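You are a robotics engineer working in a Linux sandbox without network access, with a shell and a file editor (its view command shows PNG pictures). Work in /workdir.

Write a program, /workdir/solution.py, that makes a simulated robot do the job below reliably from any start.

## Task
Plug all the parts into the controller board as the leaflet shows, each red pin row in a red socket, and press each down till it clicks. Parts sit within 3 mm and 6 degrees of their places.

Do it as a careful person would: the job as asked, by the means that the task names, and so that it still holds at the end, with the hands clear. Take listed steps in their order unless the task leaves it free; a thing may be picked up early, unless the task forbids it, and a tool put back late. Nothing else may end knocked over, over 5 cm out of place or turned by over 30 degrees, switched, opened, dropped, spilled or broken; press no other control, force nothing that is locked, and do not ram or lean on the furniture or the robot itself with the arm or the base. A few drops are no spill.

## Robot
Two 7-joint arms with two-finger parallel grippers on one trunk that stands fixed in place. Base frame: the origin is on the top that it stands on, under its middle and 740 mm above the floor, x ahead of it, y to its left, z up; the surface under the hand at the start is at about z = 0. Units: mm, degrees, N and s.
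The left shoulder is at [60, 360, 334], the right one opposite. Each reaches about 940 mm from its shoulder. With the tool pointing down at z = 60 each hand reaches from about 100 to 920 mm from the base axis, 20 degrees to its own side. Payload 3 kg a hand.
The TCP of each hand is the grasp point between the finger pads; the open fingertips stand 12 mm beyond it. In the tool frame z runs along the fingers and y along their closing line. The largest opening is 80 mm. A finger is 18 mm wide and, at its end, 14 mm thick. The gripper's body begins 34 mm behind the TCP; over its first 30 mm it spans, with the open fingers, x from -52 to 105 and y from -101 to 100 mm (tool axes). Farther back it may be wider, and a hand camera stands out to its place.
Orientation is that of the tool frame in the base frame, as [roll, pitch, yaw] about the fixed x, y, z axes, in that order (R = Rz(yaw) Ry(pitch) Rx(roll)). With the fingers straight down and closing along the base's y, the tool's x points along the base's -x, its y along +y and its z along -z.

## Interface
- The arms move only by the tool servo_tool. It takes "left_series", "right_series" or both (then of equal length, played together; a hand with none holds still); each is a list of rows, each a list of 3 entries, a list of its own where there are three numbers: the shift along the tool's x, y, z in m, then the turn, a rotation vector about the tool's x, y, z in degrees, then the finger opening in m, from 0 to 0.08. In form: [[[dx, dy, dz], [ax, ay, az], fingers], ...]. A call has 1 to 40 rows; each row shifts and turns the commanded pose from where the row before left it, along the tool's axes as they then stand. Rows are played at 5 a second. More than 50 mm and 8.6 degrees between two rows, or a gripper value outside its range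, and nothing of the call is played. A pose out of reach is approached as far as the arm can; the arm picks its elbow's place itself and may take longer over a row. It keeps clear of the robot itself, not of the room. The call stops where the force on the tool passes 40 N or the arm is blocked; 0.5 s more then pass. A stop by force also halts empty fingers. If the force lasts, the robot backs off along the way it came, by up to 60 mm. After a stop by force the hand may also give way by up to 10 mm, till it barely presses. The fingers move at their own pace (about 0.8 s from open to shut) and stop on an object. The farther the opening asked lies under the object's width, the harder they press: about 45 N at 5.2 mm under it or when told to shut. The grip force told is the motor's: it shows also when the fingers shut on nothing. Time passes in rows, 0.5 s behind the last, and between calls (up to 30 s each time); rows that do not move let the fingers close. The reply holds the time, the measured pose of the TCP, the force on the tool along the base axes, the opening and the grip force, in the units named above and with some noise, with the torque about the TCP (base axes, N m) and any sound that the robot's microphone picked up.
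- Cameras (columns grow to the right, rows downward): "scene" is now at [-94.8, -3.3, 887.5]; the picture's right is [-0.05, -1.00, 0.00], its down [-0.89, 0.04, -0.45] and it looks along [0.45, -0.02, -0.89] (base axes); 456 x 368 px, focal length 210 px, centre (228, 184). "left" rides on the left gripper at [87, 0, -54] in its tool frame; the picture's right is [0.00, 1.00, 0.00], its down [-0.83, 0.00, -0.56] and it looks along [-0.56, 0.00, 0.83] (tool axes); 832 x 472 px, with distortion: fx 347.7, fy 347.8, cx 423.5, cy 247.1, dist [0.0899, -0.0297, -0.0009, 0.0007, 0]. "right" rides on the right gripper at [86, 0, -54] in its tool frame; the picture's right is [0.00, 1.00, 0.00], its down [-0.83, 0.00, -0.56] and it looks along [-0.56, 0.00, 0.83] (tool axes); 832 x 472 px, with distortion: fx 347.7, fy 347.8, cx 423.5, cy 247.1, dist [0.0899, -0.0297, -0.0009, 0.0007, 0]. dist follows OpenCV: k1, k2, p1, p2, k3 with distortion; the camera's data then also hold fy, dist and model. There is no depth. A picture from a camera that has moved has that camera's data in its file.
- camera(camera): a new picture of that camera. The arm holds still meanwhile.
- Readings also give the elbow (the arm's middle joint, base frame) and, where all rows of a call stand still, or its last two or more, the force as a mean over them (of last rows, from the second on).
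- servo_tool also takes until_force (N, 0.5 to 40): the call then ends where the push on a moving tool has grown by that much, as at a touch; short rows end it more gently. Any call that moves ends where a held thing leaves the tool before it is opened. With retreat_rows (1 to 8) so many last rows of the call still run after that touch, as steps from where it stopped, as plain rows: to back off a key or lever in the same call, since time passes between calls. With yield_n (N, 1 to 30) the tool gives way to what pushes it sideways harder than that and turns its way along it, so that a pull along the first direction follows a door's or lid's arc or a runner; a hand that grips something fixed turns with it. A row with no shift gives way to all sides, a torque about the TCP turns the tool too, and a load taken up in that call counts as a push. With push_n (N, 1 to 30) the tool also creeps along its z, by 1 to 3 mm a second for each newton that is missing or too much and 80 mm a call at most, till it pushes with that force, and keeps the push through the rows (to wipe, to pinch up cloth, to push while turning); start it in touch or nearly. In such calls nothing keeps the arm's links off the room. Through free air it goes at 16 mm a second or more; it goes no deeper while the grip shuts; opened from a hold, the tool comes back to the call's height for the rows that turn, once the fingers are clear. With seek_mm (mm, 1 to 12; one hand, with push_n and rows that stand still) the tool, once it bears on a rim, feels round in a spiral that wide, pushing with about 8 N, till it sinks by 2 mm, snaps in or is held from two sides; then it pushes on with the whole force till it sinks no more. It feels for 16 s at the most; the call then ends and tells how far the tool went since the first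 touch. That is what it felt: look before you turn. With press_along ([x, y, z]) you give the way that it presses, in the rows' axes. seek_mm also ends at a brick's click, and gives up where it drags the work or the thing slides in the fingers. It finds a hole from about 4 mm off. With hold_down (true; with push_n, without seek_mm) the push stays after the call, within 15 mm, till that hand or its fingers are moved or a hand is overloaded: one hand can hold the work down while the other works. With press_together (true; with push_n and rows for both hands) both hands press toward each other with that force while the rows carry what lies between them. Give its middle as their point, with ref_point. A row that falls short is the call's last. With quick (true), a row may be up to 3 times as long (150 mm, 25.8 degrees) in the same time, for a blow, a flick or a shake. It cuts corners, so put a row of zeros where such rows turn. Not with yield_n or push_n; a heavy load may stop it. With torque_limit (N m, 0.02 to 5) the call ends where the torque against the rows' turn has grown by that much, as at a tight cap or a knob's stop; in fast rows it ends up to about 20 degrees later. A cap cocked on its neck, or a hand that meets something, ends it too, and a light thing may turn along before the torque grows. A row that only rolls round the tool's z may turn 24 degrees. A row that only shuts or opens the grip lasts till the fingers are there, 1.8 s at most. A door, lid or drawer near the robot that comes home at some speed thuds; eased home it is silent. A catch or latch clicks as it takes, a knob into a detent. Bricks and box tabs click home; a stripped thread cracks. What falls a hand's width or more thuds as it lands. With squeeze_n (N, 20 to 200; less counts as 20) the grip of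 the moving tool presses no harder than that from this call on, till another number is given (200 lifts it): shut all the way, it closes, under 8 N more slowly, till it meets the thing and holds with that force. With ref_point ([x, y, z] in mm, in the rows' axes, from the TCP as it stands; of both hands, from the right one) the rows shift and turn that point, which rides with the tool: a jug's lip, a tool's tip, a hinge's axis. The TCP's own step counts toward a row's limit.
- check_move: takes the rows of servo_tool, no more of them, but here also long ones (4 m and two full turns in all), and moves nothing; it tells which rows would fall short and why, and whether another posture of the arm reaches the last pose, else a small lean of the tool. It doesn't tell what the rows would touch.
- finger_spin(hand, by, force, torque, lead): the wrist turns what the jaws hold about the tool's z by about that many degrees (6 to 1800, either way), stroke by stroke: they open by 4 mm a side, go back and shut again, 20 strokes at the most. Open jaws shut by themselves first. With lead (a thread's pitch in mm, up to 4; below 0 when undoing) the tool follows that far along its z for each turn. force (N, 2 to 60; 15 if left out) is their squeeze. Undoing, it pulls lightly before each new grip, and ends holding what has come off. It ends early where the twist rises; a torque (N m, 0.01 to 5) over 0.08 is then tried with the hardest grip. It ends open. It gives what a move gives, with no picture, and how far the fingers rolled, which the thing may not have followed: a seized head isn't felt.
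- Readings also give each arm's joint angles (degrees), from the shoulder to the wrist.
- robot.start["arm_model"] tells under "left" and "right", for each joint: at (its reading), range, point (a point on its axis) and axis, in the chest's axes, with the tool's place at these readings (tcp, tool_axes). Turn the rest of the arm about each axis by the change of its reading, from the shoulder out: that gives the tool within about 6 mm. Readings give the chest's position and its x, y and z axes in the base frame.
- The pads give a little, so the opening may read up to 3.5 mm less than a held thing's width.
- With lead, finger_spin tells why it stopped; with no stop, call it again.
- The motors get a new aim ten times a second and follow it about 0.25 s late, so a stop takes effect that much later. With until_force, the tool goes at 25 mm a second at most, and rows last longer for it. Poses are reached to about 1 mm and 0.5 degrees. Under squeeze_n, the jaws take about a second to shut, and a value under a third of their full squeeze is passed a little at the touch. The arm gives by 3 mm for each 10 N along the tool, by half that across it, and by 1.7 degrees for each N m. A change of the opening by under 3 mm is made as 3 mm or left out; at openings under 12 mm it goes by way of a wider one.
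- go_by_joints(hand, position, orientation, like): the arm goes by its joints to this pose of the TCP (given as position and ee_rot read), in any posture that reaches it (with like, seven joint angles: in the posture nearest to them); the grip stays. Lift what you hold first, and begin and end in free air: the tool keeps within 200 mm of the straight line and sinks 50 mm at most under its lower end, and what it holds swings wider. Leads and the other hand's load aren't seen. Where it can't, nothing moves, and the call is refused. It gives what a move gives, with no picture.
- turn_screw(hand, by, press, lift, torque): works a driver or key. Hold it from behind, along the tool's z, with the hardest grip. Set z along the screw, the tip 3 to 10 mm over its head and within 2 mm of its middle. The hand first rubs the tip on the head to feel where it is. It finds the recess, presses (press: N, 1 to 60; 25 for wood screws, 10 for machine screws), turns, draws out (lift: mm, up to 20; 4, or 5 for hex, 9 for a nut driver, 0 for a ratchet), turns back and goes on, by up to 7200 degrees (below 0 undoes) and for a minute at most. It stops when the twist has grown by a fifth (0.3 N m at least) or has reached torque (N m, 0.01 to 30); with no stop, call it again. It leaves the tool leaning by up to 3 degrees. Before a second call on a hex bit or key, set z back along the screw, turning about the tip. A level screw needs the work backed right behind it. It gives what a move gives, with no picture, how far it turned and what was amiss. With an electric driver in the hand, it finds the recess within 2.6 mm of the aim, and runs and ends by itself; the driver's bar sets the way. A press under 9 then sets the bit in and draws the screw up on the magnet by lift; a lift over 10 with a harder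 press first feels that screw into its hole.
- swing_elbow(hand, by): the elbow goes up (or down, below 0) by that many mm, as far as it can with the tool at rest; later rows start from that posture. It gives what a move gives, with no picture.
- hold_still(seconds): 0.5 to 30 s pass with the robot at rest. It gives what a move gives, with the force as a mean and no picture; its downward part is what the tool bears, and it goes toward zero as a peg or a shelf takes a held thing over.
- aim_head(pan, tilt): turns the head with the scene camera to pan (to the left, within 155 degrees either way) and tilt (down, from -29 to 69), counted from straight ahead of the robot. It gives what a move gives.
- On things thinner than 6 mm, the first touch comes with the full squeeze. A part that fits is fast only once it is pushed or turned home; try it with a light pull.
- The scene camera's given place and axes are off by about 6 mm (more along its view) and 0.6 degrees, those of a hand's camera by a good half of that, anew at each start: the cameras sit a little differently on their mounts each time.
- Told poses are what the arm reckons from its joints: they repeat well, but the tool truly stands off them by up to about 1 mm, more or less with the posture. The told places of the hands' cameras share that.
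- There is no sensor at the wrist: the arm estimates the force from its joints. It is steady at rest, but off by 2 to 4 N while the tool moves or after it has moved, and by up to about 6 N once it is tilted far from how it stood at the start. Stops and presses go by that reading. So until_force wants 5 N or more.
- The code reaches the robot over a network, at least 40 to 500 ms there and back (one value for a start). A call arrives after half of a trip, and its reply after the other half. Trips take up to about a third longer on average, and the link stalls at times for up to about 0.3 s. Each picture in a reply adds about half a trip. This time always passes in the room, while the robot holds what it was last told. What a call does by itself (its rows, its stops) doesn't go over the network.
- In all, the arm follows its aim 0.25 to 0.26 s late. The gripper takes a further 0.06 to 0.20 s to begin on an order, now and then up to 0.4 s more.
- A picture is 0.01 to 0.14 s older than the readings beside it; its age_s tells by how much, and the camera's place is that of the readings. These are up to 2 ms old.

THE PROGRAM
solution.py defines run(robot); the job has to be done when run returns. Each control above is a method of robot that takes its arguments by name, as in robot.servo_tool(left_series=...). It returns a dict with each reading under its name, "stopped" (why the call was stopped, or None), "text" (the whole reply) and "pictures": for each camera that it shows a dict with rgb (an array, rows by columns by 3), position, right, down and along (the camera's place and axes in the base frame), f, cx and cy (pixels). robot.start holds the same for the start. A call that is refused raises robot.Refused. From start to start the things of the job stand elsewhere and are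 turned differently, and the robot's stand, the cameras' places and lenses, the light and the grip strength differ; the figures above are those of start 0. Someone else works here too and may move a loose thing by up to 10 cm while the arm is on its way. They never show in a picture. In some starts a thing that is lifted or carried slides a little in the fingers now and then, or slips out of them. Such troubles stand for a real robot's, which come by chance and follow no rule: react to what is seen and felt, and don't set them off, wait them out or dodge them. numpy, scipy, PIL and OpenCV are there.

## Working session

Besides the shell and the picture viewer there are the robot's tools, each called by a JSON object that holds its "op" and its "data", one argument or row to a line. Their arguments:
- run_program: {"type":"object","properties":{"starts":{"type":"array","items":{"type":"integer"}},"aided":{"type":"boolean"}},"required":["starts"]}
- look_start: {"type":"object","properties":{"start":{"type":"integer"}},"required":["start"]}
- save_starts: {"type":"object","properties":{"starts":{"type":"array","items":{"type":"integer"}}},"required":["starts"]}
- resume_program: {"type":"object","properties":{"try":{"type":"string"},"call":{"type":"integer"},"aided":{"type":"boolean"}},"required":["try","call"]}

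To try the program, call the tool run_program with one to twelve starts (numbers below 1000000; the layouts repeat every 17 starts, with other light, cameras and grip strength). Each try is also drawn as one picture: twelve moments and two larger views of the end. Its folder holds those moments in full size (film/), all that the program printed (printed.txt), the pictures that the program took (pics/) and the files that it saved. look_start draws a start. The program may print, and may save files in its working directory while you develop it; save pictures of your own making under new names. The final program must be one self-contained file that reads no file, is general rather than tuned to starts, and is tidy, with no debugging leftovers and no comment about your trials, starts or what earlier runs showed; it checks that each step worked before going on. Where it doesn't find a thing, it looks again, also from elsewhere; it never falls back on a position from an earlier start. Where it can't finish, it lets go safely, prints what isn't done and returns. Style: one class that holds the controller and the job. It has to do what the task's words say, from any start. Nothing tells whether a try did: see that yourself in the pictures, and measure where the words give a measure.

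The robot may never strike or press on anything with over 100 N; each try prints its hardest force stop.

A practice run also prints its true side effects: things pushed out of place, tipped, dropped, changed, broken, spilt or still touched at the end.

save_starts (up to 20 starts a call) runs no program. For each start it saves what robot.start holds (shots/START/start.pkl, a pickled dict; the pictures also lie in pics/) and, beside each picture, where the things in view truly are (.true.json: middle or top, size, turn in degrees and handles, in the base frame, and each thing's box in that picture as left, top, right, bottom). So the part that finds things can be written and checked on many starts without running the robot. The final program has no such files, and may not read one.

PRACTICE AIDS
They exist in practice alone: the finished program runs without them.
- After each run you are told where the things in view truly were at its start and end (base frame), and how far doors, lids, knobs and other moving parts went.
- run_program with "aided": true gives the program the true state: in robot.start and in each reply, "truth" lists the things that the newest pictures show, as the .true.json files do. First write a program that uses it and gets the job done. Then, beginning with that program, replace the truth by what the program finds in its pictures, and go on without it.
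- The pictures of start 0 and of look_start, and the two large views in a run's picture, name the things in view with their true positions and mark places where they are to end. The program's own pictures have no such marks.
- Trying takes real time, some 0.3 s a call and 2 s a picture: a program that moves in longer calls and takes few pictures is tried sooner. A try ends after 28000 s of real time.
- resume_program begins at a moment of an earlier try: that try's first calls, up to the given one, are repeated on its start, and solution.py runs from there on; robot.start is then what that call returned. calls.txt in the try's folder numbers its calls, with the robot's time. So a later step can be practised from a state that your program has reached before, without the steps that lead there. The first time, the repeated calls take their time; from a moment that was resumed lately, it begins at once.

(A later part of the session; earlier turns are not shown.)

View /workdir/pics/m1.png

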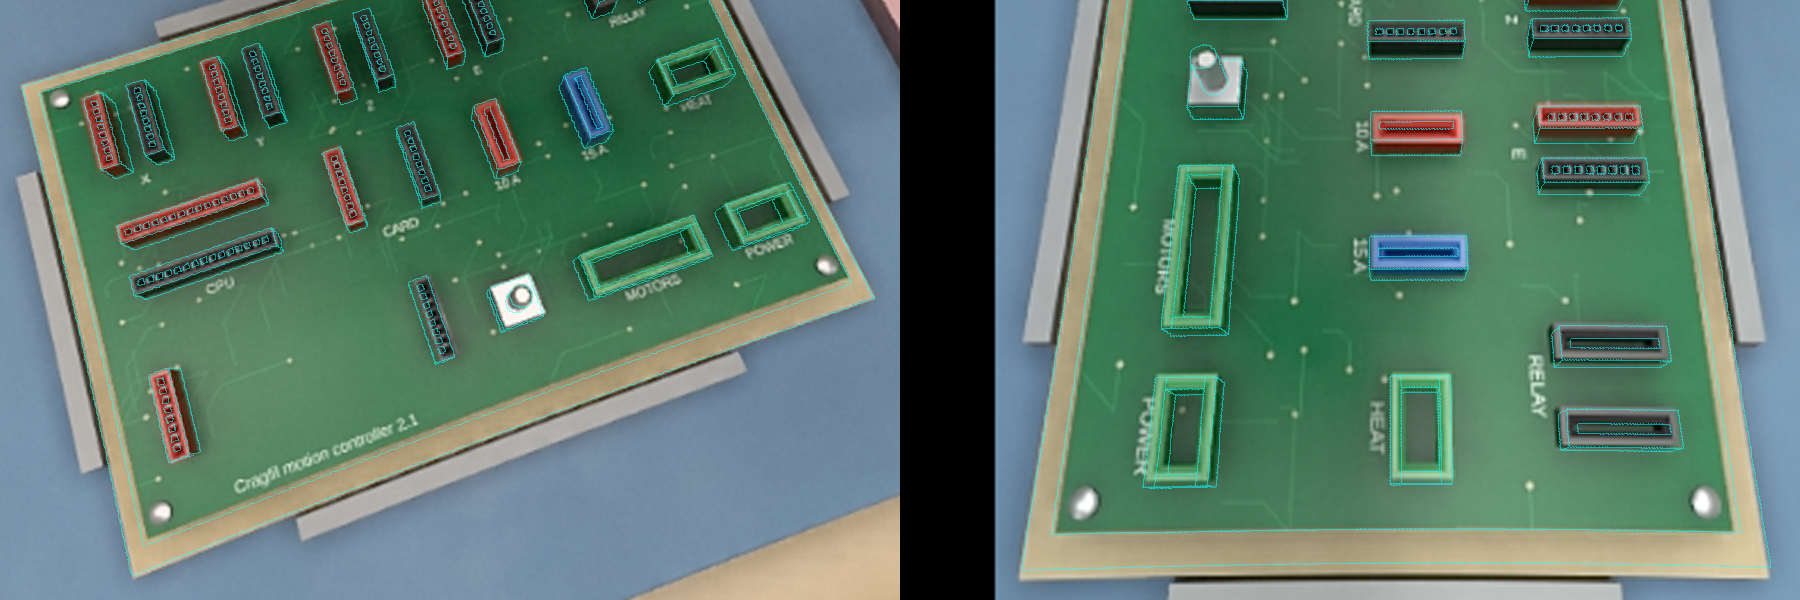

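```bash
cd /workdir; ls; wc -l src/*.py *.py
```

```text
base.py
e1.py
e2.py
kin.py
mont.py
pics
runs
shapes0.py
shots
solution.py
src
start0
t1.py
util.py
    8 src/a_head.py
  240 src/b_geom.py
  140 src/d_vision.py
  209 src/f_motion.py
   44 base.py
   34 e1.py
   53 e2.py
   39 kin.py
    7 mont.py
   29 shapes0.py
  510 solution.py
   10 t1.py
   49 util.py
 1372 total
```

```bash
cd /workdir; cat src/a_head.py src/b_geom.py
```

```text
from types import SimpleNamespace as Record

import cv2
import numpy as np
from scipy.sparse.csgraph import dijkstra
from scipy.spatial.transform import Rotation


# ---------------------------------------------------------------------------------------------
# Geometry. Poses are 4 x 4 matrices in mm. A box is a 5 x 3 array: its axes, middle, half sizes.
# ---------------------------------------------------------------------------------------------
def unit(v):
    return v / np.maximum(np.linalg.norm(v, axis=-1, keepdims=True), 1e-9)


def turn(axis, degrees):
    """Rotation matrices about 'x', 'y', 'z' or a vector, for any array of angles."""
    axis = np.eye(3)["xyz".index(axis)] if isinstance(axis, str) else unit(np.asarray(axis, float))
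    a = np.radians(degrees)[..., None, None]
    k = np.cross(np.eye(3), axis)
    return np.eye(3) + np.sin(a) * k + (1 - np.cos(a)) * (k @ k)


def pose(rot=np.eye(3), at=(0, 0, 0)):
    rot, at = np.asarray(rot, float), np.asarray(at, float)
    out = np.zeros(np.broadcast_shapes(rot.shape[:-2], at.shape[:-1]) + (4, 4))
    out[..., :3, :3], out[..., :3, 3], out[..., 3, 3] = rot, at, 1
    return out


def shift(x=0.0, y=0.0, z=0.0):
    return pose(at=np.stack(np.broadcast_arrays(x, y, z), -1))


def inverse(T):
    return np.linalg.inv(T)


def carry(T, points):
    return np.asarray(points, float) @ np.swapaxes(T[..., :3, :3], -1, -2) + (
        T[:3, 3] if T.ndim == 2 else T[..., None, :3, 3])


def twist(six):
    """The pose made of a shift and a rotation vector (radians)."""
    six = np.asarray(six, float)
    return pose(Rotation.from_rotvec(six[..., 3:]).as_matrix(), six[..., :3])


def untwist(T):
    return np.concatenate([T[..., :3, 3], Rotation.from_matrix(T[..., :3, :3]).as_rotvec()], -1)


def apart(A, B):
    """Distance (mm) and angle (degrees) between poses."""
    trace = (A[..., :3, :3] * B[..., :3, :3]).sum((-1, -2))
    return (np.linalg.norm(A[..., :3, 3] - B[..., :3, 3], axis=-1),
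            np.degrees(np.arccos(np.clip((trace - 1) / 2, -1, 1))))


def angle(a, b):
    return np.degrees(np.arccos(np.clip((unit(a) * unit(b)).sum(-1), -1, 1)))


def angle_about(axis, a, b):
    return np.degrees(np.arctan2((np.cross(a, b) * axis).sum(-1), (a * b).sum(-1)))


def grid(*axes):
    return np.stack(np.meshgrid(*axes, indexing="ij"), -1).reshape(-1, len(axes)).astype(float)


def sphere_points(n):
    z = 1 - (2 * np.arange(n) + 1) / n
    a = np.arange(n) * np.pi * (3 - 5 ** 0.5)
    return np.stack([np.sqrt(1 - z * z) * np.cos(a), np.sqrt(1 - z * z) * np.sin(a), z], -1)


def facing(directions):
    """Rotations whose z axes are the given directions."""
    z = unit(directions)
    x = unit(np.cross(np.where(np.abs(z[..., 1:2]) < 0.9, [0, 1.0, 0], [1.0, 0, 0]), z))
    return np.stack([x, np.cross(z, x), z], -1)


def box(middle, size, rot=np.eye(3)):
    return np.vstack([rot.T, middle, np.divide(size, 2)])


def placed(T, boxes):
    """Boxes (n, 5, 3) carried by poses (..., 4, 4)."""
    out = boxes[..., :4, :] @ np.swapaxes(T[..., None, :3, :3], -1, -2)
    out[..., 3, :] += T[..., None, :3, 3]
    return np.concatenate([out, np.broadcast_to(boxes[..., 4:, :], out.shape[:-2] + (1, 3))], -2)


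def corners(boxes):
    signs = grid((-1, 1), (-1, 1), (-1, 1))
    return boxes[..., 3:4, :] + (signs * boxes[..., 4:, :]) @ boxes[..., :3, :]


def point_gaps(points, boxes):
    """Signed distance from points (..., p, 3) to boxes (..., n, 5, 3): (..., p, n)."""
    offset = points[..., None, :, :] - boxes[..., 3:4, :]
    d = np.abs(offset @ np.swapaxes(boxes[..., :3, :], -1, -2)) - boxes[..., 4:, :]
    return np.swapaxes(np.linalg.norm(np.maximum(d, 0), axis=-1) + np.minimum(d.max(-1), 0), -1, -2)


def box_gaps(A, B, far=30.0):
    """For each box of A (..., m, 5, 3) its gap to the nearest of B (..., n, 5, 3), up to `far`."""
    near = point_gaps(A[..., 3, :], B) - np.linalg.norm(A[..., 4, :], axis=-1)[..., None] < far
    out = np.full(near.shape, far)
    a = np.broadcast_to(A[..., :, None, :, :], near.shape + (5, 3))[near]
    b = np.broadcast_to(B[..., None, :, :, :], near.shape + (5, 3))[near]
    R = a[:, :3] @ np.swapaxes(b[:, :3], 1, 2)
    t, ha, hb, S = np.einsum("nij,nj->ni", a[:, :3], b[:, 3] - a[:, 3]), a[:, 4], b[:, 4], np.abs(R)
    gap = np.maximum((np.abs(t) - ha - np.einsum("nij,nj->ni", S, hb)).max(1),
                     (np.abs(np.einsum("nij,ni->nj", R, t)) - hb - np.einsum("nij,ni->nj", S, ha)).max(1))
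    close = gap < far
    R, t, ha, hb, S = R[close], t[close, :, None], ha[close, :, None], hb[close, None], S[close]
    i, j = [1, 2, 0], [2, 0, 1]
    edge = (np.abs(t[:, j] * R[:, i] - t[:, i] * R[:, j]) - ha[:, i] * S[:, j] - ha[:, j] * S[:, i]
            - hb[:, :, i] * S[:, :, j] - hb[:, :, j] * S[:, :, i])
    edge = np.where(S < 0.999, edge / np.sqrt(np.maximum(1 - R * R, 1e-6)), -np.inf)
    gap[close] = np.maximum(gap[close], edge.max((1, 2), initial=-np.inf))
    out[near] = np.minimum(gap, far)
    return out.min(-1, initial=far)


def first_hit(origins, rays, boxes):
    """How far along each ray (..., 3) the first box lies, in lengths of the ray, and which it is."""
    o = np.einsum("nij,...nj->...ni", boxes[:, :3], origins[..., None, :] - boxes[:, 3])
    d = np.einsum("nij,...j->...ni", boxes[:, :3], rays) + 1e-9
    t1, t2 = (-boxes[:, 4] - o) / d, (boxes[:, 4] - o) / d
    enter, leave = np.minimum(t1, t2).max(-1), np.maximum(t1, t2).min(-1)
    t = np.where((enter < leave) & (leave > 0), enter, np.inf)
    return t.min(-1), t.argmin(-1)


# ---------------------------------------------------------------------------------------------
# The arms and hands
# ---------------------------------------------------------------------------------------------
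DOWN = np.diag([-1.0, 1.0, -1.0])
TIP = 12.0
PALM = np.array([box((0, 0, -52), (42, 208, 36)), box((0, 0, -90), (52, 208, 42)),
                 box((-40, 0, -60), (24, 32, 36)), box((90, 0, -63), (28, 26, 26), turn("y", -34)),
                 box((52, 0, -81), (62, 10, 12), turn("y", -22)), box((0, 55, -133), (50, 76, 40))])
FINGER = np.array([box((0, 7, 3.3), (18, 14, 17.4)), box((0, 16, -13), (20, 8, 22), turn("x", 28)),
                   box((0, 19, -28), (22, 15, 13))])


def hand_boxes(opening):
    """The two pads, the four finger shanks and the hand's body, in the tool frame."""
    side = shift(y=np.asarray(opening, float) / 2)
    one, other = placed(side, FINGER), placed(pose(turn("z", 180)) @ side, FINGER)
    palm = np.broadcast_to(PALM, one.shape[:-3] + PALM.shape)
    return np.concatenate([one[..., :1, :, :], other[..., :1, :, :], one[..., 1:, :, :],
                           other[..., 1:, :, :], palm], -3)


def read_arm(start, hand):
    """Link lengths and joint senses of an arm whose joints turn about z, y, z, y, z, y, z."""
    model = start["arm_model"][hand]
    p, axis, tool_z = np.array(model["point"]), np.array(model["axis"]), np.array(model["tool_axes"][2])
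    along = np.array([axis[0, 2], 1, axis[2] @ (p[2] - p[1]), 1, axis[4] @ (p[4] - p[3]), 1, axis[6] @ tool_z])
    reach = np.array(model["tcp"]) - p[4]
    return Record(shoulder=p[0] + start["chest position"], sense=np.sign(along), range=np.array(model["range"]),
                  upper=np.linalg.norm(p[2] - p[1]), offset=np.linalg.norm(p[3] - p[2]),
                  fore=abs(axis[4] @ (p[4] - p[3])), wrist=np.linalg.norm(np.cross(reach, tool_z)),
                  tool=reach @ tool_z)


def arm_shape(arm, q):
    """For joint angles (n, 7): the tool's poses and the middles of the balls of ARM_RADII."""
    R, frames = np.eye(3), []
    for axis, a in zip("zyzyzyz", (q * arm.sense).T):
        R = R @ turn(axis, a)
        frames.append(R)
    elbow = arm.shoulder + frames[2] @ [arm.offset, 0, arm.upper]
    wrist = elbow + frames[3] @ [-arm.offset, 0, arm.fore]
    neck = wrist + frames[5] @ [-arm.wrist, 0, 0]
    balls = ([arm.shoulder + frames[0] @ [0, y, 0] for y in (-65, 65)]
             + [arm.shoulder + frames[2] @ [0, 0, z] for z in (130, 220)]
             + [elbow + frames[3] @ [0, y, 0] for y in (-50, 50)]
             + [wrist + frames[4] @ p for p in ([0, 0, -270], [0, 0, -190], [0, 55, -100], [0, -55, -100],
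                                                [0, 75, 0], [0, -75, 0], [0, 0, 0])]
             + [neck + R @ [0, 0, z] for z in (-20, 30, 70)])
    return pose(R, neck + R[..., 2] * arm.tool), np.stack(balls, -2)


ARM_RADII = np.array([65, 65, 65, 65, 62, 62, 62, 60, 45, 45, 55, 55, 60, 52, 50, 50.0])


def solve_arm(arm, tools, steps=72):
    """All postures that reach the tool poses (n, 4, 4): joint angles and the index of the pose."""
    swing = np.arange(steps)[:, None] * 2 * np.pi / steps
    x, y, z7, at = (np.repeat(tools[:, None, :3, k], steps, 1) for k in range(4))
    out = np.cos(swing) * x + np.sin(swing) * y
    reach = at - arm.tool * z7 - arm.wrist * out - arm.shoulder
    bend = np.radians(np.arange(arm.range[3, 1], 30, -1.0))
    ahead = arm.fore + arm.upper * np.cos(bend) + arm.offset * np.sin(bend)
    aside = arm.offset * (np.cos(bend) - 1) - arm.upper * np.sin(bend)
    spans, span = np.hypot(ahead, aside), np.linalg.norm(reach, axis=-1)
    bend, ahead, aside = (np.interp(span, spans, v)[..., None] for v in (bend, ahead, aside))
    m, n = (reach * out).sum(-1, keepdims=True), (reach * z7).sum(-1, keepdims=True)
    ok = (ahead < np.hypot(m, n))[..., 0] & (span > spans[0]) & (span < spans[-1])
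    index = np.nonzero(ok)[0]
    y, z7, out, reach, bend, ahead, aside, m, n = (v[ok] for v in (y, z7, out, reach, bend, ahead, aside, m, n))
    up, left, found = np.array([0, 0, 1.0]), np.array([0, 1.0, 0]), []
    for side in (1, -1):
        lean = np.arctan2(n, m) + side * np.arccos(ahead / np.hypot(m, n))
        z5 = np.cos(lean) * out + np.sin(lean) * z7
        x5 = (reach - ahead * z5) / aside
        z3 = np.cos(bend) * z5 - np.sin(bend) * x5
        for flip in (1, -1):
            axes = [left, up, flip * unit(np.cross(up, z3)), z3, np.cross(z5, x5), z5, np.cross(out, z7), z7, y]
            found.append(np.stack([angle_about(axes[k + 1], axes[k], axes[k + 2]) for k in range(7)], -1))
    middle = arm.range.mean(1)
    q = (np.vstack(found) * arm.sense - middle + 180) % 360 - 180 + middle
    ok = ((q > arm.range[:, 0] + 3) & (q < arm.range[:, 1] - 3)).all(1)
    return q[ok], np.tile(index, 4)[ok]


def follow(arm, q, tool):
    """The posture in which the arm ends when its tool is led in a straight line to a pose."""
    start = arm_shape(arm, q[None])[0][0]
    way = untwist(inverse(start) @ tool)
    steps = int(max(np.linalg.norm(way[:3]) / 15, np.linalg.norm(way[3:]) / 0.08)) + 1
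    scale, path = np.array([1, 1, 1, 300, 300, 300]), []
    for share in np.minimum(np.arange(1, steps + 3) / steps, 1):
        T = arm_shape(arm, q + np.vstack([np.zeros(7), 0.1 * np.eye(7)]))[0]
        errors = untwist(inverse(T[0]) @ np.concatenate([T[1:], (start @ twist(way * share))[None]])) * scale
        J = errors[:7].T / 0.1
        q = q + J.T @ np.linalg.solve(J @ J.T + 0.01 * np.eye(6), errors[7])
        q = np.clip(q, arm.range[:, 0] + 1, arm.range[:, 1] - 1)
        path.append(q)
    miss = apart(arm_shape(arm, q[None])[0][0], tool)
    return np.array(path) if miss[0] < 1 and miss[1] < 0.5 else None


def awkwardness(arm, q):
    """What a posture costs, in seconds of travel that are worth spending to avoid it."""
    room = np.minimum(q - arm.range[:, 0], arm.range[:, 1] - q)
    margin = np.array([25, 25, 25, 14, 25, 22, 20])
    return (6 * (np.maximum(0, 1 - room / margin) ** 2).sum(-1) + (q[..., 2] / 55) ** 2
            + (q[..., 0] / 85) ** 4 + (q[..., 4] / 130) ** 2 + (np.maximum(0, 55 - q[..., 3]) / 15) ** 2)
```

```bash
cd /workdir; cat src/d_vision.py src/f_motion.py
```

```text
# ---------------------------------------------------------------------------------------------
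# Seeing: a shape is drawn as a camera would see it and moved until drawing and picture agree
# ---------------------------------------------------------------------------------------------
def told_pose(picture):
    u, _, v = np.linalg.svd(np.array([picture["right"], picture["down"], picture["along"]]).T)
    return pose(u @ v, picture["position"])


def read_lens(picture):
    """A camera's matrix, its distortion and the ray of each of its pixels."""
    height, width = picture["rgb"].shape[:2]
    K = np.array([[picture["f"], 0, picture["cx"]], [0, picture.get("fy", picture["f"]), picture["cy"]], [0, 0, 1]])
    dist = np.array(picture.get("dist", np.zeros(5)), float)
    flat = cv2.undistortPointsIter(grid(range(height), range(width))[:, None, ::-1].copy(), K, dist, None, None,
                                   (cv2.TERM_CRITERIA_COUNT, 20, 0)).reshape(height, width, 2)
    return Record(K=K, dist=dist, size=np.array([width, height]),
                  rays=np.dstack([flat, np.ones((height, width))]).astype(np.float32))


def project(view, points):
    """Pixels (..., 2) of points in the base frame."""
    local = (points - view.pose[:3, 3].astype(points.dtype)) @ view.pose[:3, :3].astype(points.dtype)
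    depth = np.maximum(local[..., 2], 1)
    x, y = local[..., 0] / depth, local[..., 1] / depth
    (k1, k2, p1, p2, k3), K = view.lens.dist.tolist(), view.lens.K.tolist()
    r = np.minimum(x * x + y * y, 2.2)
    radial = 1 + r * (k1 + r * (k2 + r * k3))
    return np.stack([(x * radial + 2 * p1 * x * y + p2 * (r + 2 * x * x)) * K[0][0] + K[0][2],
                     (y * radial + p1 * (r + 2 * y * y) + 2 * p2 * x * y) * K[1][1] + K[1][2]], -1)


def blur(image, sigma):
    return cv2.GaussianBlur(image, (0, 0), sigma, borderType=cv2.BORDER_REPLICATE) if sigma else image


def spread(image, weight, sigma):
    """The image's local mean over the weighted pixels."""
    return (blur(image * weight[..., None], sigma) + 1e-4 * image) / (blur(weight, sigma) + 1e-4)[..., None]


def cut(view, points, border, fine=2):
    """The piece of a picture around some points, with `fine` x `fine` rays to the pixel."""
    pixels = project(view, points.reshape(-1, 3))
    low = np.maximum(pixels.min(0) - border, 0).astype(int)
    high = np.minimum(pixels.max(0) + border + 1, view.lens.size).astype(int)
    if (high - low < 8).any():
        return None
    j, i = np.meshgrid(*(np.arange(n * fine, dtype=np.float32) for n in high - low))
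    slant = lambda k: ((k % fine + 0.5) / fine - 0.5) / fine
    u, v = (j + 0.5) / fine - 0.5 + slant(i), (i + 0.5) / fine - 0.5 - slant(j)
    rays = cv2.remap(view.lens.rays, u + int(low[0]), v + int(low[1]), cv2.INTER_LINEAR,
                     borderMode=cv2.BORDER_REPLICATE)
    window = np.s_[low[1]:high[1], low[0]:high[0]]
    patch = Record(view=view, low=low, fine=fine, window=window, image=view.image[window], rays=rays)
    patch.hidden = draw(patch, view.blockers)[0]
    return patch


def draw(patch, boxes):
    """The depth along each ray and the face that it meets: 3 x the box's index + the axis, or -1."""
    view, shape = patch.view, patch.rays.shape[:2]
    depth, face = np.full(shape, np.inf, np.float32), np.full(shape, -1, np.int32)
    points = corners(boxes)
    ahead = (points - view.pose[:3, 3]) @ view.pose[:3, 2]
    pixels = (project(view, points) - patch.low + 0.5) * patch.fine
    pad = 2 + 0.03 * np.ptp(pixels, axis=1).max(-1, keepdims=True) + 1e4 * (ahead.min(1, keepdims=True) < 5)
    low, high = (np.clip(p, 0, shape[::-1]).astype(int) for p in (pixels.min(1) - pad, pixels.max(1) + pad))
    axes = (boxes[:, :3] @ view.pose[:3, :3]).astype(np.float32)
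    eye = np.einsum("nij,nj->ni", boxes[:, :3], view.pose[:3, 3] - boxes[:, 3]).astype(np.float32)
    half = boxes[:, 4].astype(np.float32)
    for k in np.nonzero((high > low).all(1) & (ahead.max(1) > 5))[0]:
        window = np.s_[low[k, 1]:high[k, 1], low[k, 0]:high[k, 0]]
        rays = patch.rays[window]
        slope = 1 / (axes[k] @ rays.reshape(-1, 3).T + np.float32(1e-9)).reshape((3,) + rays.shape[:2])
        middle, reach = -eye[k, :, None, None] * slope, half[k, :, None, None] * np.abs(slope)
        enter = middle - reach
        t = enter.max(0)
        hit = (t < (middle + reach).min(0)) & (t < depth[window]) & (t > 5)
        np.copyto(depth[window], t, where=hit)
        np.copyto(face[window], 3 * k + (enter[1] == t) + 2 * ((enter[2] == t) & (enter[1] != t)), where=hit)
    return depth, face


def paint(patch, shape, T):
    """Draw a shape with each kind of face in the colour that the picture shows there."""
    size, fine = patch.image.shape[1::-1], patch.fine
    shrink = lambda a: cv2.resize(a.astype(np.float32), size, interpolation=cv2.INTER_AREA)
    grow = lambda a: cv2.resize(a, None, fx=fine, fy=fine, interpolation=cv2.INTER_NEAREST)
    depth, face = draw(patch, placed(T, shape.boxes))
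    covered = (patch.hidden < depth) & (face >= 0)
    label = np.where((face >= 0) & ~covered, shape.group[face // 3] * 3 + face % 3 + 1, 0)
    cover = shrink(label > 0)
    behind = spread(patch.image, (blur(cover, 1.0) < 0.1).astype(np.float32), 2.0)
    count, flat = np.maximum(np.bincount(label.ravel()), 1), label.ravel()
    colours, drawn = np.zeros((len(count), 3), np.float32), 0
    for _ in range(3):
        miss = grow(patch.image - drawn).reshape(-1, 3)
        colours += np.stack([np.bincount(flat, c) for c in miss.T], -1) / count[:, None]
        colours[0] = 0
        drawn = blur(shrink(colours.take(label, 0)) + behind * (1 - cover)[..., None], patch.view.softness)
    front = shrink(cv2.erode(np.where(label > 0, depth, 1e4), np.ones((4 * fine + 1,) * 2, np.uint8)))
    near = patch.hidden.reshape(size[1], fine, size[0], fine).min((1, 3)) < front
    usable = (front < 2e3) & (blur(near.astype(np.float32) * (front < 2e3), 1.0) < 0.05)
    return Record(drawn=drawn, front=front, usable=usable, cover=cover, label=label, face=face, colours=colours)


def pull(patch, shape, T, smear):
    """The normal equations for a small move of the shape in its own frame, and what is left to explain."""
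    view, art = patch.view, paint(patch, shape, T)
    drawn, use = blur(art.drawn, smear), art.usable
    miss = blur(patch.image, smear) - drawn
    miss -= spread(miss, use.astype(np.float32), 3 + 2 * smear)
    slope = np.stack(np.gradient(drawn, axis=(1, 0)), -1)[use]
    rays, front = view.lens.rays[patch.window][use], art.front[use][:, None]
    to_camera = inverse(view.pose) @ T
    points = carry(inverse(to_camera), rays * front)
    flow = np.stack([to_camera[k, :3] - rays[:, k:k + 1] * to_camera[2, :3] for k in (0, 1)], 1)
    flow *= view.lens.K[0, 0] / front[..., None]
    J = slope @ np.concatenate([flow, np.cross(points[:, None], flow)], -1)
    miss = miss[use]
    tolerance = 0.02 + 0.6 * np.linalg.norm(slope, axis=(1, 2))
    weight = 1 / (tolerance ** 2 + (miss ** 2).sum(1))
    weighted = (J * weight[:, None, None]).reshape(-1, 6)
    return weighted.T @ J.reshape(-1, 6), -weighted.T @ miss.ravel(), art


def align(views, shape, T, smears=(2, 2, 1, 1, 0.5, 0.5, 0, 0), firmness=(0.3,) * 3 + (30,) * 3):
    """Refine a shape's pose against pictures; firmness ties it to where it was."""
    patches = [cut(view, corners(placed(T, shape.boxes)), 6 + 3 * max(smears)) for view in views]
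    patches, start, tie, H = [p for p in patches if p], T, np.diag(firmness), np.zeros((6, 6))
    for smear in smears:
        H, g = tie.copy(), -tie @ untwist(inverse(start) @ T)
        for patch in patches:
            h, pulled, _ = pull(patch, shape, T, smear)
            H, g = H + h, g + pulled
        step = 1.3 * np.linalg.solve(H, g)
        T = T @ twist(step / max(1, np.linalg.norm(step[:3]) / 2.5, np.linalg.norm(step[3:]) / 0.15))
    return T, H


HANDS = ("left", "right")
OTHER = {"left": "right", "right": "left"}
SIDE = {"left": 1, "right": -1}


class Assembler:
    """Drives the two arms and plugs the kit's parts into the controller board."""

    def __init__(self, robot):
        self.robot = robot
        self.reading = robot.start
        self.arms = {hand: read_arm(robot.start, hand) for hand in HANDS}
        self.aim = {hand: self.tool(hand) for hand in HANDS}
        self.asked = {hand: robot.start[hand + "_width"] for hand in HANDS}
        self.held = dict.fromkeys(HANDS)
        self.mount = {}
        self.mount_error = {hand: np.eye(4) for hand in HANDS}
        for hand in HANDS:
            self.mount[hand] = inverse(self.tool(hand)) @ told_pose(robot.start["pictures"][hand])
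        self.board = self.mat = self.leaflet = None
        self.clutter = np.zeros((0, 5, 3))
        self.parts = []
        self.random = np.random.default_rng(0)

    # ----- readings and plain moves -----

    def tool(self, hand):
        rot = Rotation.from_euler("xyz", self.reading[hand + "_ee_rot"], degrees=True).as_matrix()
        return pose(rot, self.reading[hand + "_position"])

    def joints(self, hand):
        return np.array(self.reading[hand + "_joint angles"], float)

    def width(self, hand):
        return self.reading[hand + "_width"]

    def glide(self, hand, *stations, pace=25.0, rest=0, **options):
        """Lead the tool in straight lines through the poses; tells whether it got there unstopped."""
        rows, here, fingers = [], self.aim[hand], float(np.clip(self.asked[hand], 0, 80)) / 1000
        for there in stations:
            way, spin = there[:3, 3] - here[:3, 3], untwist(inverse(here) @ there)[3:]
            count = int(max(np.linalg.norm(way) / pace, np.degrees(np.linalg.norm(spin)) / 7)) + 1
            for _ in range(count):
                step = here[:3, :3].T @ way / count
                rows.append([(step / 1000).tolist(), np.degrees(spin / count).tolist(), fingers])
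                here = here @ twist(np.r_[step, spin / count])
        rows += [[[0, 0, 0], [0, 0, 0], fingers]] * rest
        for first in range(0, len(rows), 40):
            self.reading = self.robot.servo_tool(**{hand + "_series": rows[first:first + 40]}, **options)
            if self.reading["stopped"]:
                self.aim[hand] = self.tool(hand)
                return False
        arrived = apart(self.tool(hand), here)[0] < 5 and "push_n" not in options
        self.aim[hand] = here if arrived else self.tool(hand)
        return arrived

    def settle(self, hand, goal, within=0.25):
        """Small moves until the reading, not just the command, stands at the goal."""
        for _ in range(3):
            off, turned = apart(self.tool(hand), goal)
            if off < within and turned < 2 * within:
                return
            self.glide(hand, self.aim[hand] @ inverse(self.tool(hand)) @ goal, pace=10, rest=1)

    def fingers(self, hand, opening, **options):
        self.asked[hand] = opening
        self.glide(hand, rest=1, **options)

    def swing(self, hand, q):
        """One move by the joints to a posture."""
        goal = arm_shape(self.arms[hand], q[None])[0][0]
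        try:
            self.reading = self.robot.go_by_joints(
                hand=hand, position=goal[:3, 3].tolist(), like=q.tolist(),
                orientation=Rotation.from_matrix(goal[:3, :3]).as_euler("xyz", degrees=True).tolist())
        except self.robot.Refused:
            return False
        arrived = not self.reading["stopped"] and apart(self.tool(hand), goal)[0] < 5
        self.aim[hand] = goal if arrived else self.tool(hand)
        return arrived

    # ----- room to move -----

    def load(self, hand, opening=None):
        """The boxes that ride with a tool, in its frame."""
        boxes = hand_boxes(self.width(hand) if opening is None else opening)
        part = self.held[hand]
        return boxes if part is None else np.vstack([boxes, placed(part.grip, part.kind.hull)])

    def room(self, hand, q, load, scenery, other=None):
        """The least gap (mm) that each of the postures q (n, 7) leaves; other: that arm's posture."""
        tools, balls = arm_shape(self.arms[hand], q)
        boxes = placed(tools, load)
        own = [0, 1, 2, 3, 6, 7]
        gaps = [box_gaps(boxes, np.vstack([scenery, self.stand()])),
                (point_gaps(balls[:, 2:], scenery).min(-1) - ARM_RADII[2:]) / 2,
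                point_gaps(balls[:, 8:], self.stand()).min(-1) - ARM_RADII[8:],
                point_gaps(balls[:, own], boxes).min(-1) - ARM_RADII[own]]
        if other is not None:
            other_tool, other_balls = arm_shape(self.arms[OTHER[hand]], np.atleast_2d(other))
            other_boxes = placed(other_tool, self.load(OTHER[hand]))
            spans = np.linalg.norm(balls[:, :, None] - other_balls[:, None], axis=-1)
            gaps += [box_gaps(boxes, other_boxes), (spans - ARM_RADII).min(-1) - ARM_RADII,
                     point_gaps(balls, other_boxes).min(-1) - ARM_RADII,
                     point_gaps(other_balls, boxes).min(-1) - ARM_RADII]
        return np.min([g.min(-1) for g in gaps], 0)

    def stand(self):
        """The arms' feet and the head's mast."""
        boxes = [box((25, 0, 60), (90, 90, 120)), box((-10, 0, 450), (60, 60, 900), turn("y", -6))]
        for arm in self.arms.values():
            x, y, z = arm.shoulder
            boxes += [box((x - 42, y, 25), (230, 190, 50)), box((x, y, z / 2), (130, 130, z)),
                      box((x, y, z - 60), (125, 125, 120), turn("z", 45))]
        return np.array(boxes)

    def postures(self, hand, tools, load, scenery, gap=8.0, other=None, near=None):
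        """The best posture for each tool pose, and its cost (infinite where there is none)."""
        arm = self.arms[hand]
        q, index = solve_arm(arm, tools)
        near = self.joints(hand) if near is None else near
        cost = awkwardness(arm, q) + np.abs(q - near).max(-1) / 45
        best, least = np.zeros((len(tools), 7)), np.full(len(tools), np.inf)
        for _ in range(4):
            order = np.lexsort((cost, index))
            tried = order[np.unique(index[order], return_index=True)[1]]
            tried = tried[np.isfinite(cost[tried])]
            if not len(tried):
                break
            free = self.room(hand, q[tried], load, scenery, other) >= gap
            best[index[tried[free]]], least[index[tried[free]]] = q[tried[free]], cost[tried[free]]
            last = np.zeros((len(tools), 7))
            last[index[tried]] = q[tried]
            cost[np.isfinite(least[index]) | (np.abs(q - last[index]).max(-1) < 15)] = np.inf
        return best, least

    def route(self, hand, goal, other, start=None):
        """Postures to pass on the way to the goal, so that each swing between them is clear."""
        arm, load, scenery = self.arms[hand], self.load(hand), self.scenery()
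        start = self.joints(hand) if start is None else start

        def clear(a, b):
            share = np.linspace(0, 1, int(np.abs(b - a).max() / 2) + 4)[:, None]
            q = a + share * (b - a)
            at = arm_shape(arm, q)[0][:, :3, 3]
            if (np.linalg.norm(at - at[0] - share * (at[-1] - at[0]), axis=1).max() > 170
                    or at[:, 2].min() < min(at[0, 2], at[-1, 2]) - 40):
                return False
            gaps = self.room(hand, q, load, scenery, other)
            ends = np.linalg.norm(at - at[[0, -1], None], axis=-1) * 0.15 + gaps[[0, -1], None] - 2
            return (gaps >= np.minimum(ends.min(0), 14)).all()

        if clear(start, goal):
            return [goal]
        nodes = [start, goal]
        for end in (start, goal):
            T = arm_shape(arm, end[None])[0][0]
            for away in (shift(z=60) @ T, shift(z=150) @ T, shift(-40, 0, 260) @ T, T @ shift(z=-70),
                         shift(0, 120 * SIDE[hand], 80) @ T):
                path = follow(arm, end, away)
                nodes += [] if path is None else [path[-1]]
            nodes.append(np.r_[self.rest_posture(hand)[:6], end[6]])
        nodes.append((start + goal) / 2)
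        blocked, passed = set(), set()
        for attempt in range(3):
            q = np.array(nodes)
            free = self.room(hand, q, load, scenery, other) > 5
            free[:2] = True
            times = np.abs(q[:, None] - q).max(-1) / 45 + 1.2
            while True:
                graph = times * (free[:, None] & free)
                for a, b in blocked:
                    graph[a, b] = graph[b, a] = 0
                before = dijkstra(graph, indices=0, return_predecessors=True)[1]
                if before[1] < 0 or len(blocked) > 120 * (attempt + 1):
                    break
                chain = [1]
                while chain[0]:
                    chain.insert(0, before[chain[0]])
                for leg in zip(chain, chain[1:]):
                    if leg not in passed:
                        (passed if clear(*q[list(leg)]) else blocked).add(leg)
                        if leg in blocked:
                            break
                else:
                    return list(q[chain[1:]])
            share = self.random.random((25, 1))
            extra = start + share * (goal - start) + self.random.normal(0, 25, (25, 7)) - [0, 20, 0, 0, 0, 0, 0]
            nodes += list(np.clip(extra, arm.range[:, 0] + 12, arm.range[:, 1] - 12))
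        return None

    def rest_posture(self, hand):
        """Drawn back over the arm's own side, with the wrist's roll left as it is."""
        return np.array([-12, -42, 0, 150, 0, 72, self.joints(hand)[6].clip(-170, 90)])

    def travel(self, hand, goal, other_stays=False):
        """Take the arm to a posture, after sending the other arm out of the way if need be."""
        other = OTHER[hand]
        if np.abs(goal - self.joints(hand)).max() < 0.3:
            return True
        for last_try in (False, True):
            fits = self.room(hand, goal[None], self.load(hand), self.scenery(), self.joints(other))[0] > 5
            way = self.route(hand, goal, self.joints(other)) if fits or last_try or other_stays else None
            if way is not None and all(self.swing(hand, q) for q in way):
                return True
            if last_try or other_stays:
                return False
            self.travel(other, self.rest_posture(other), other_stays=True)
```

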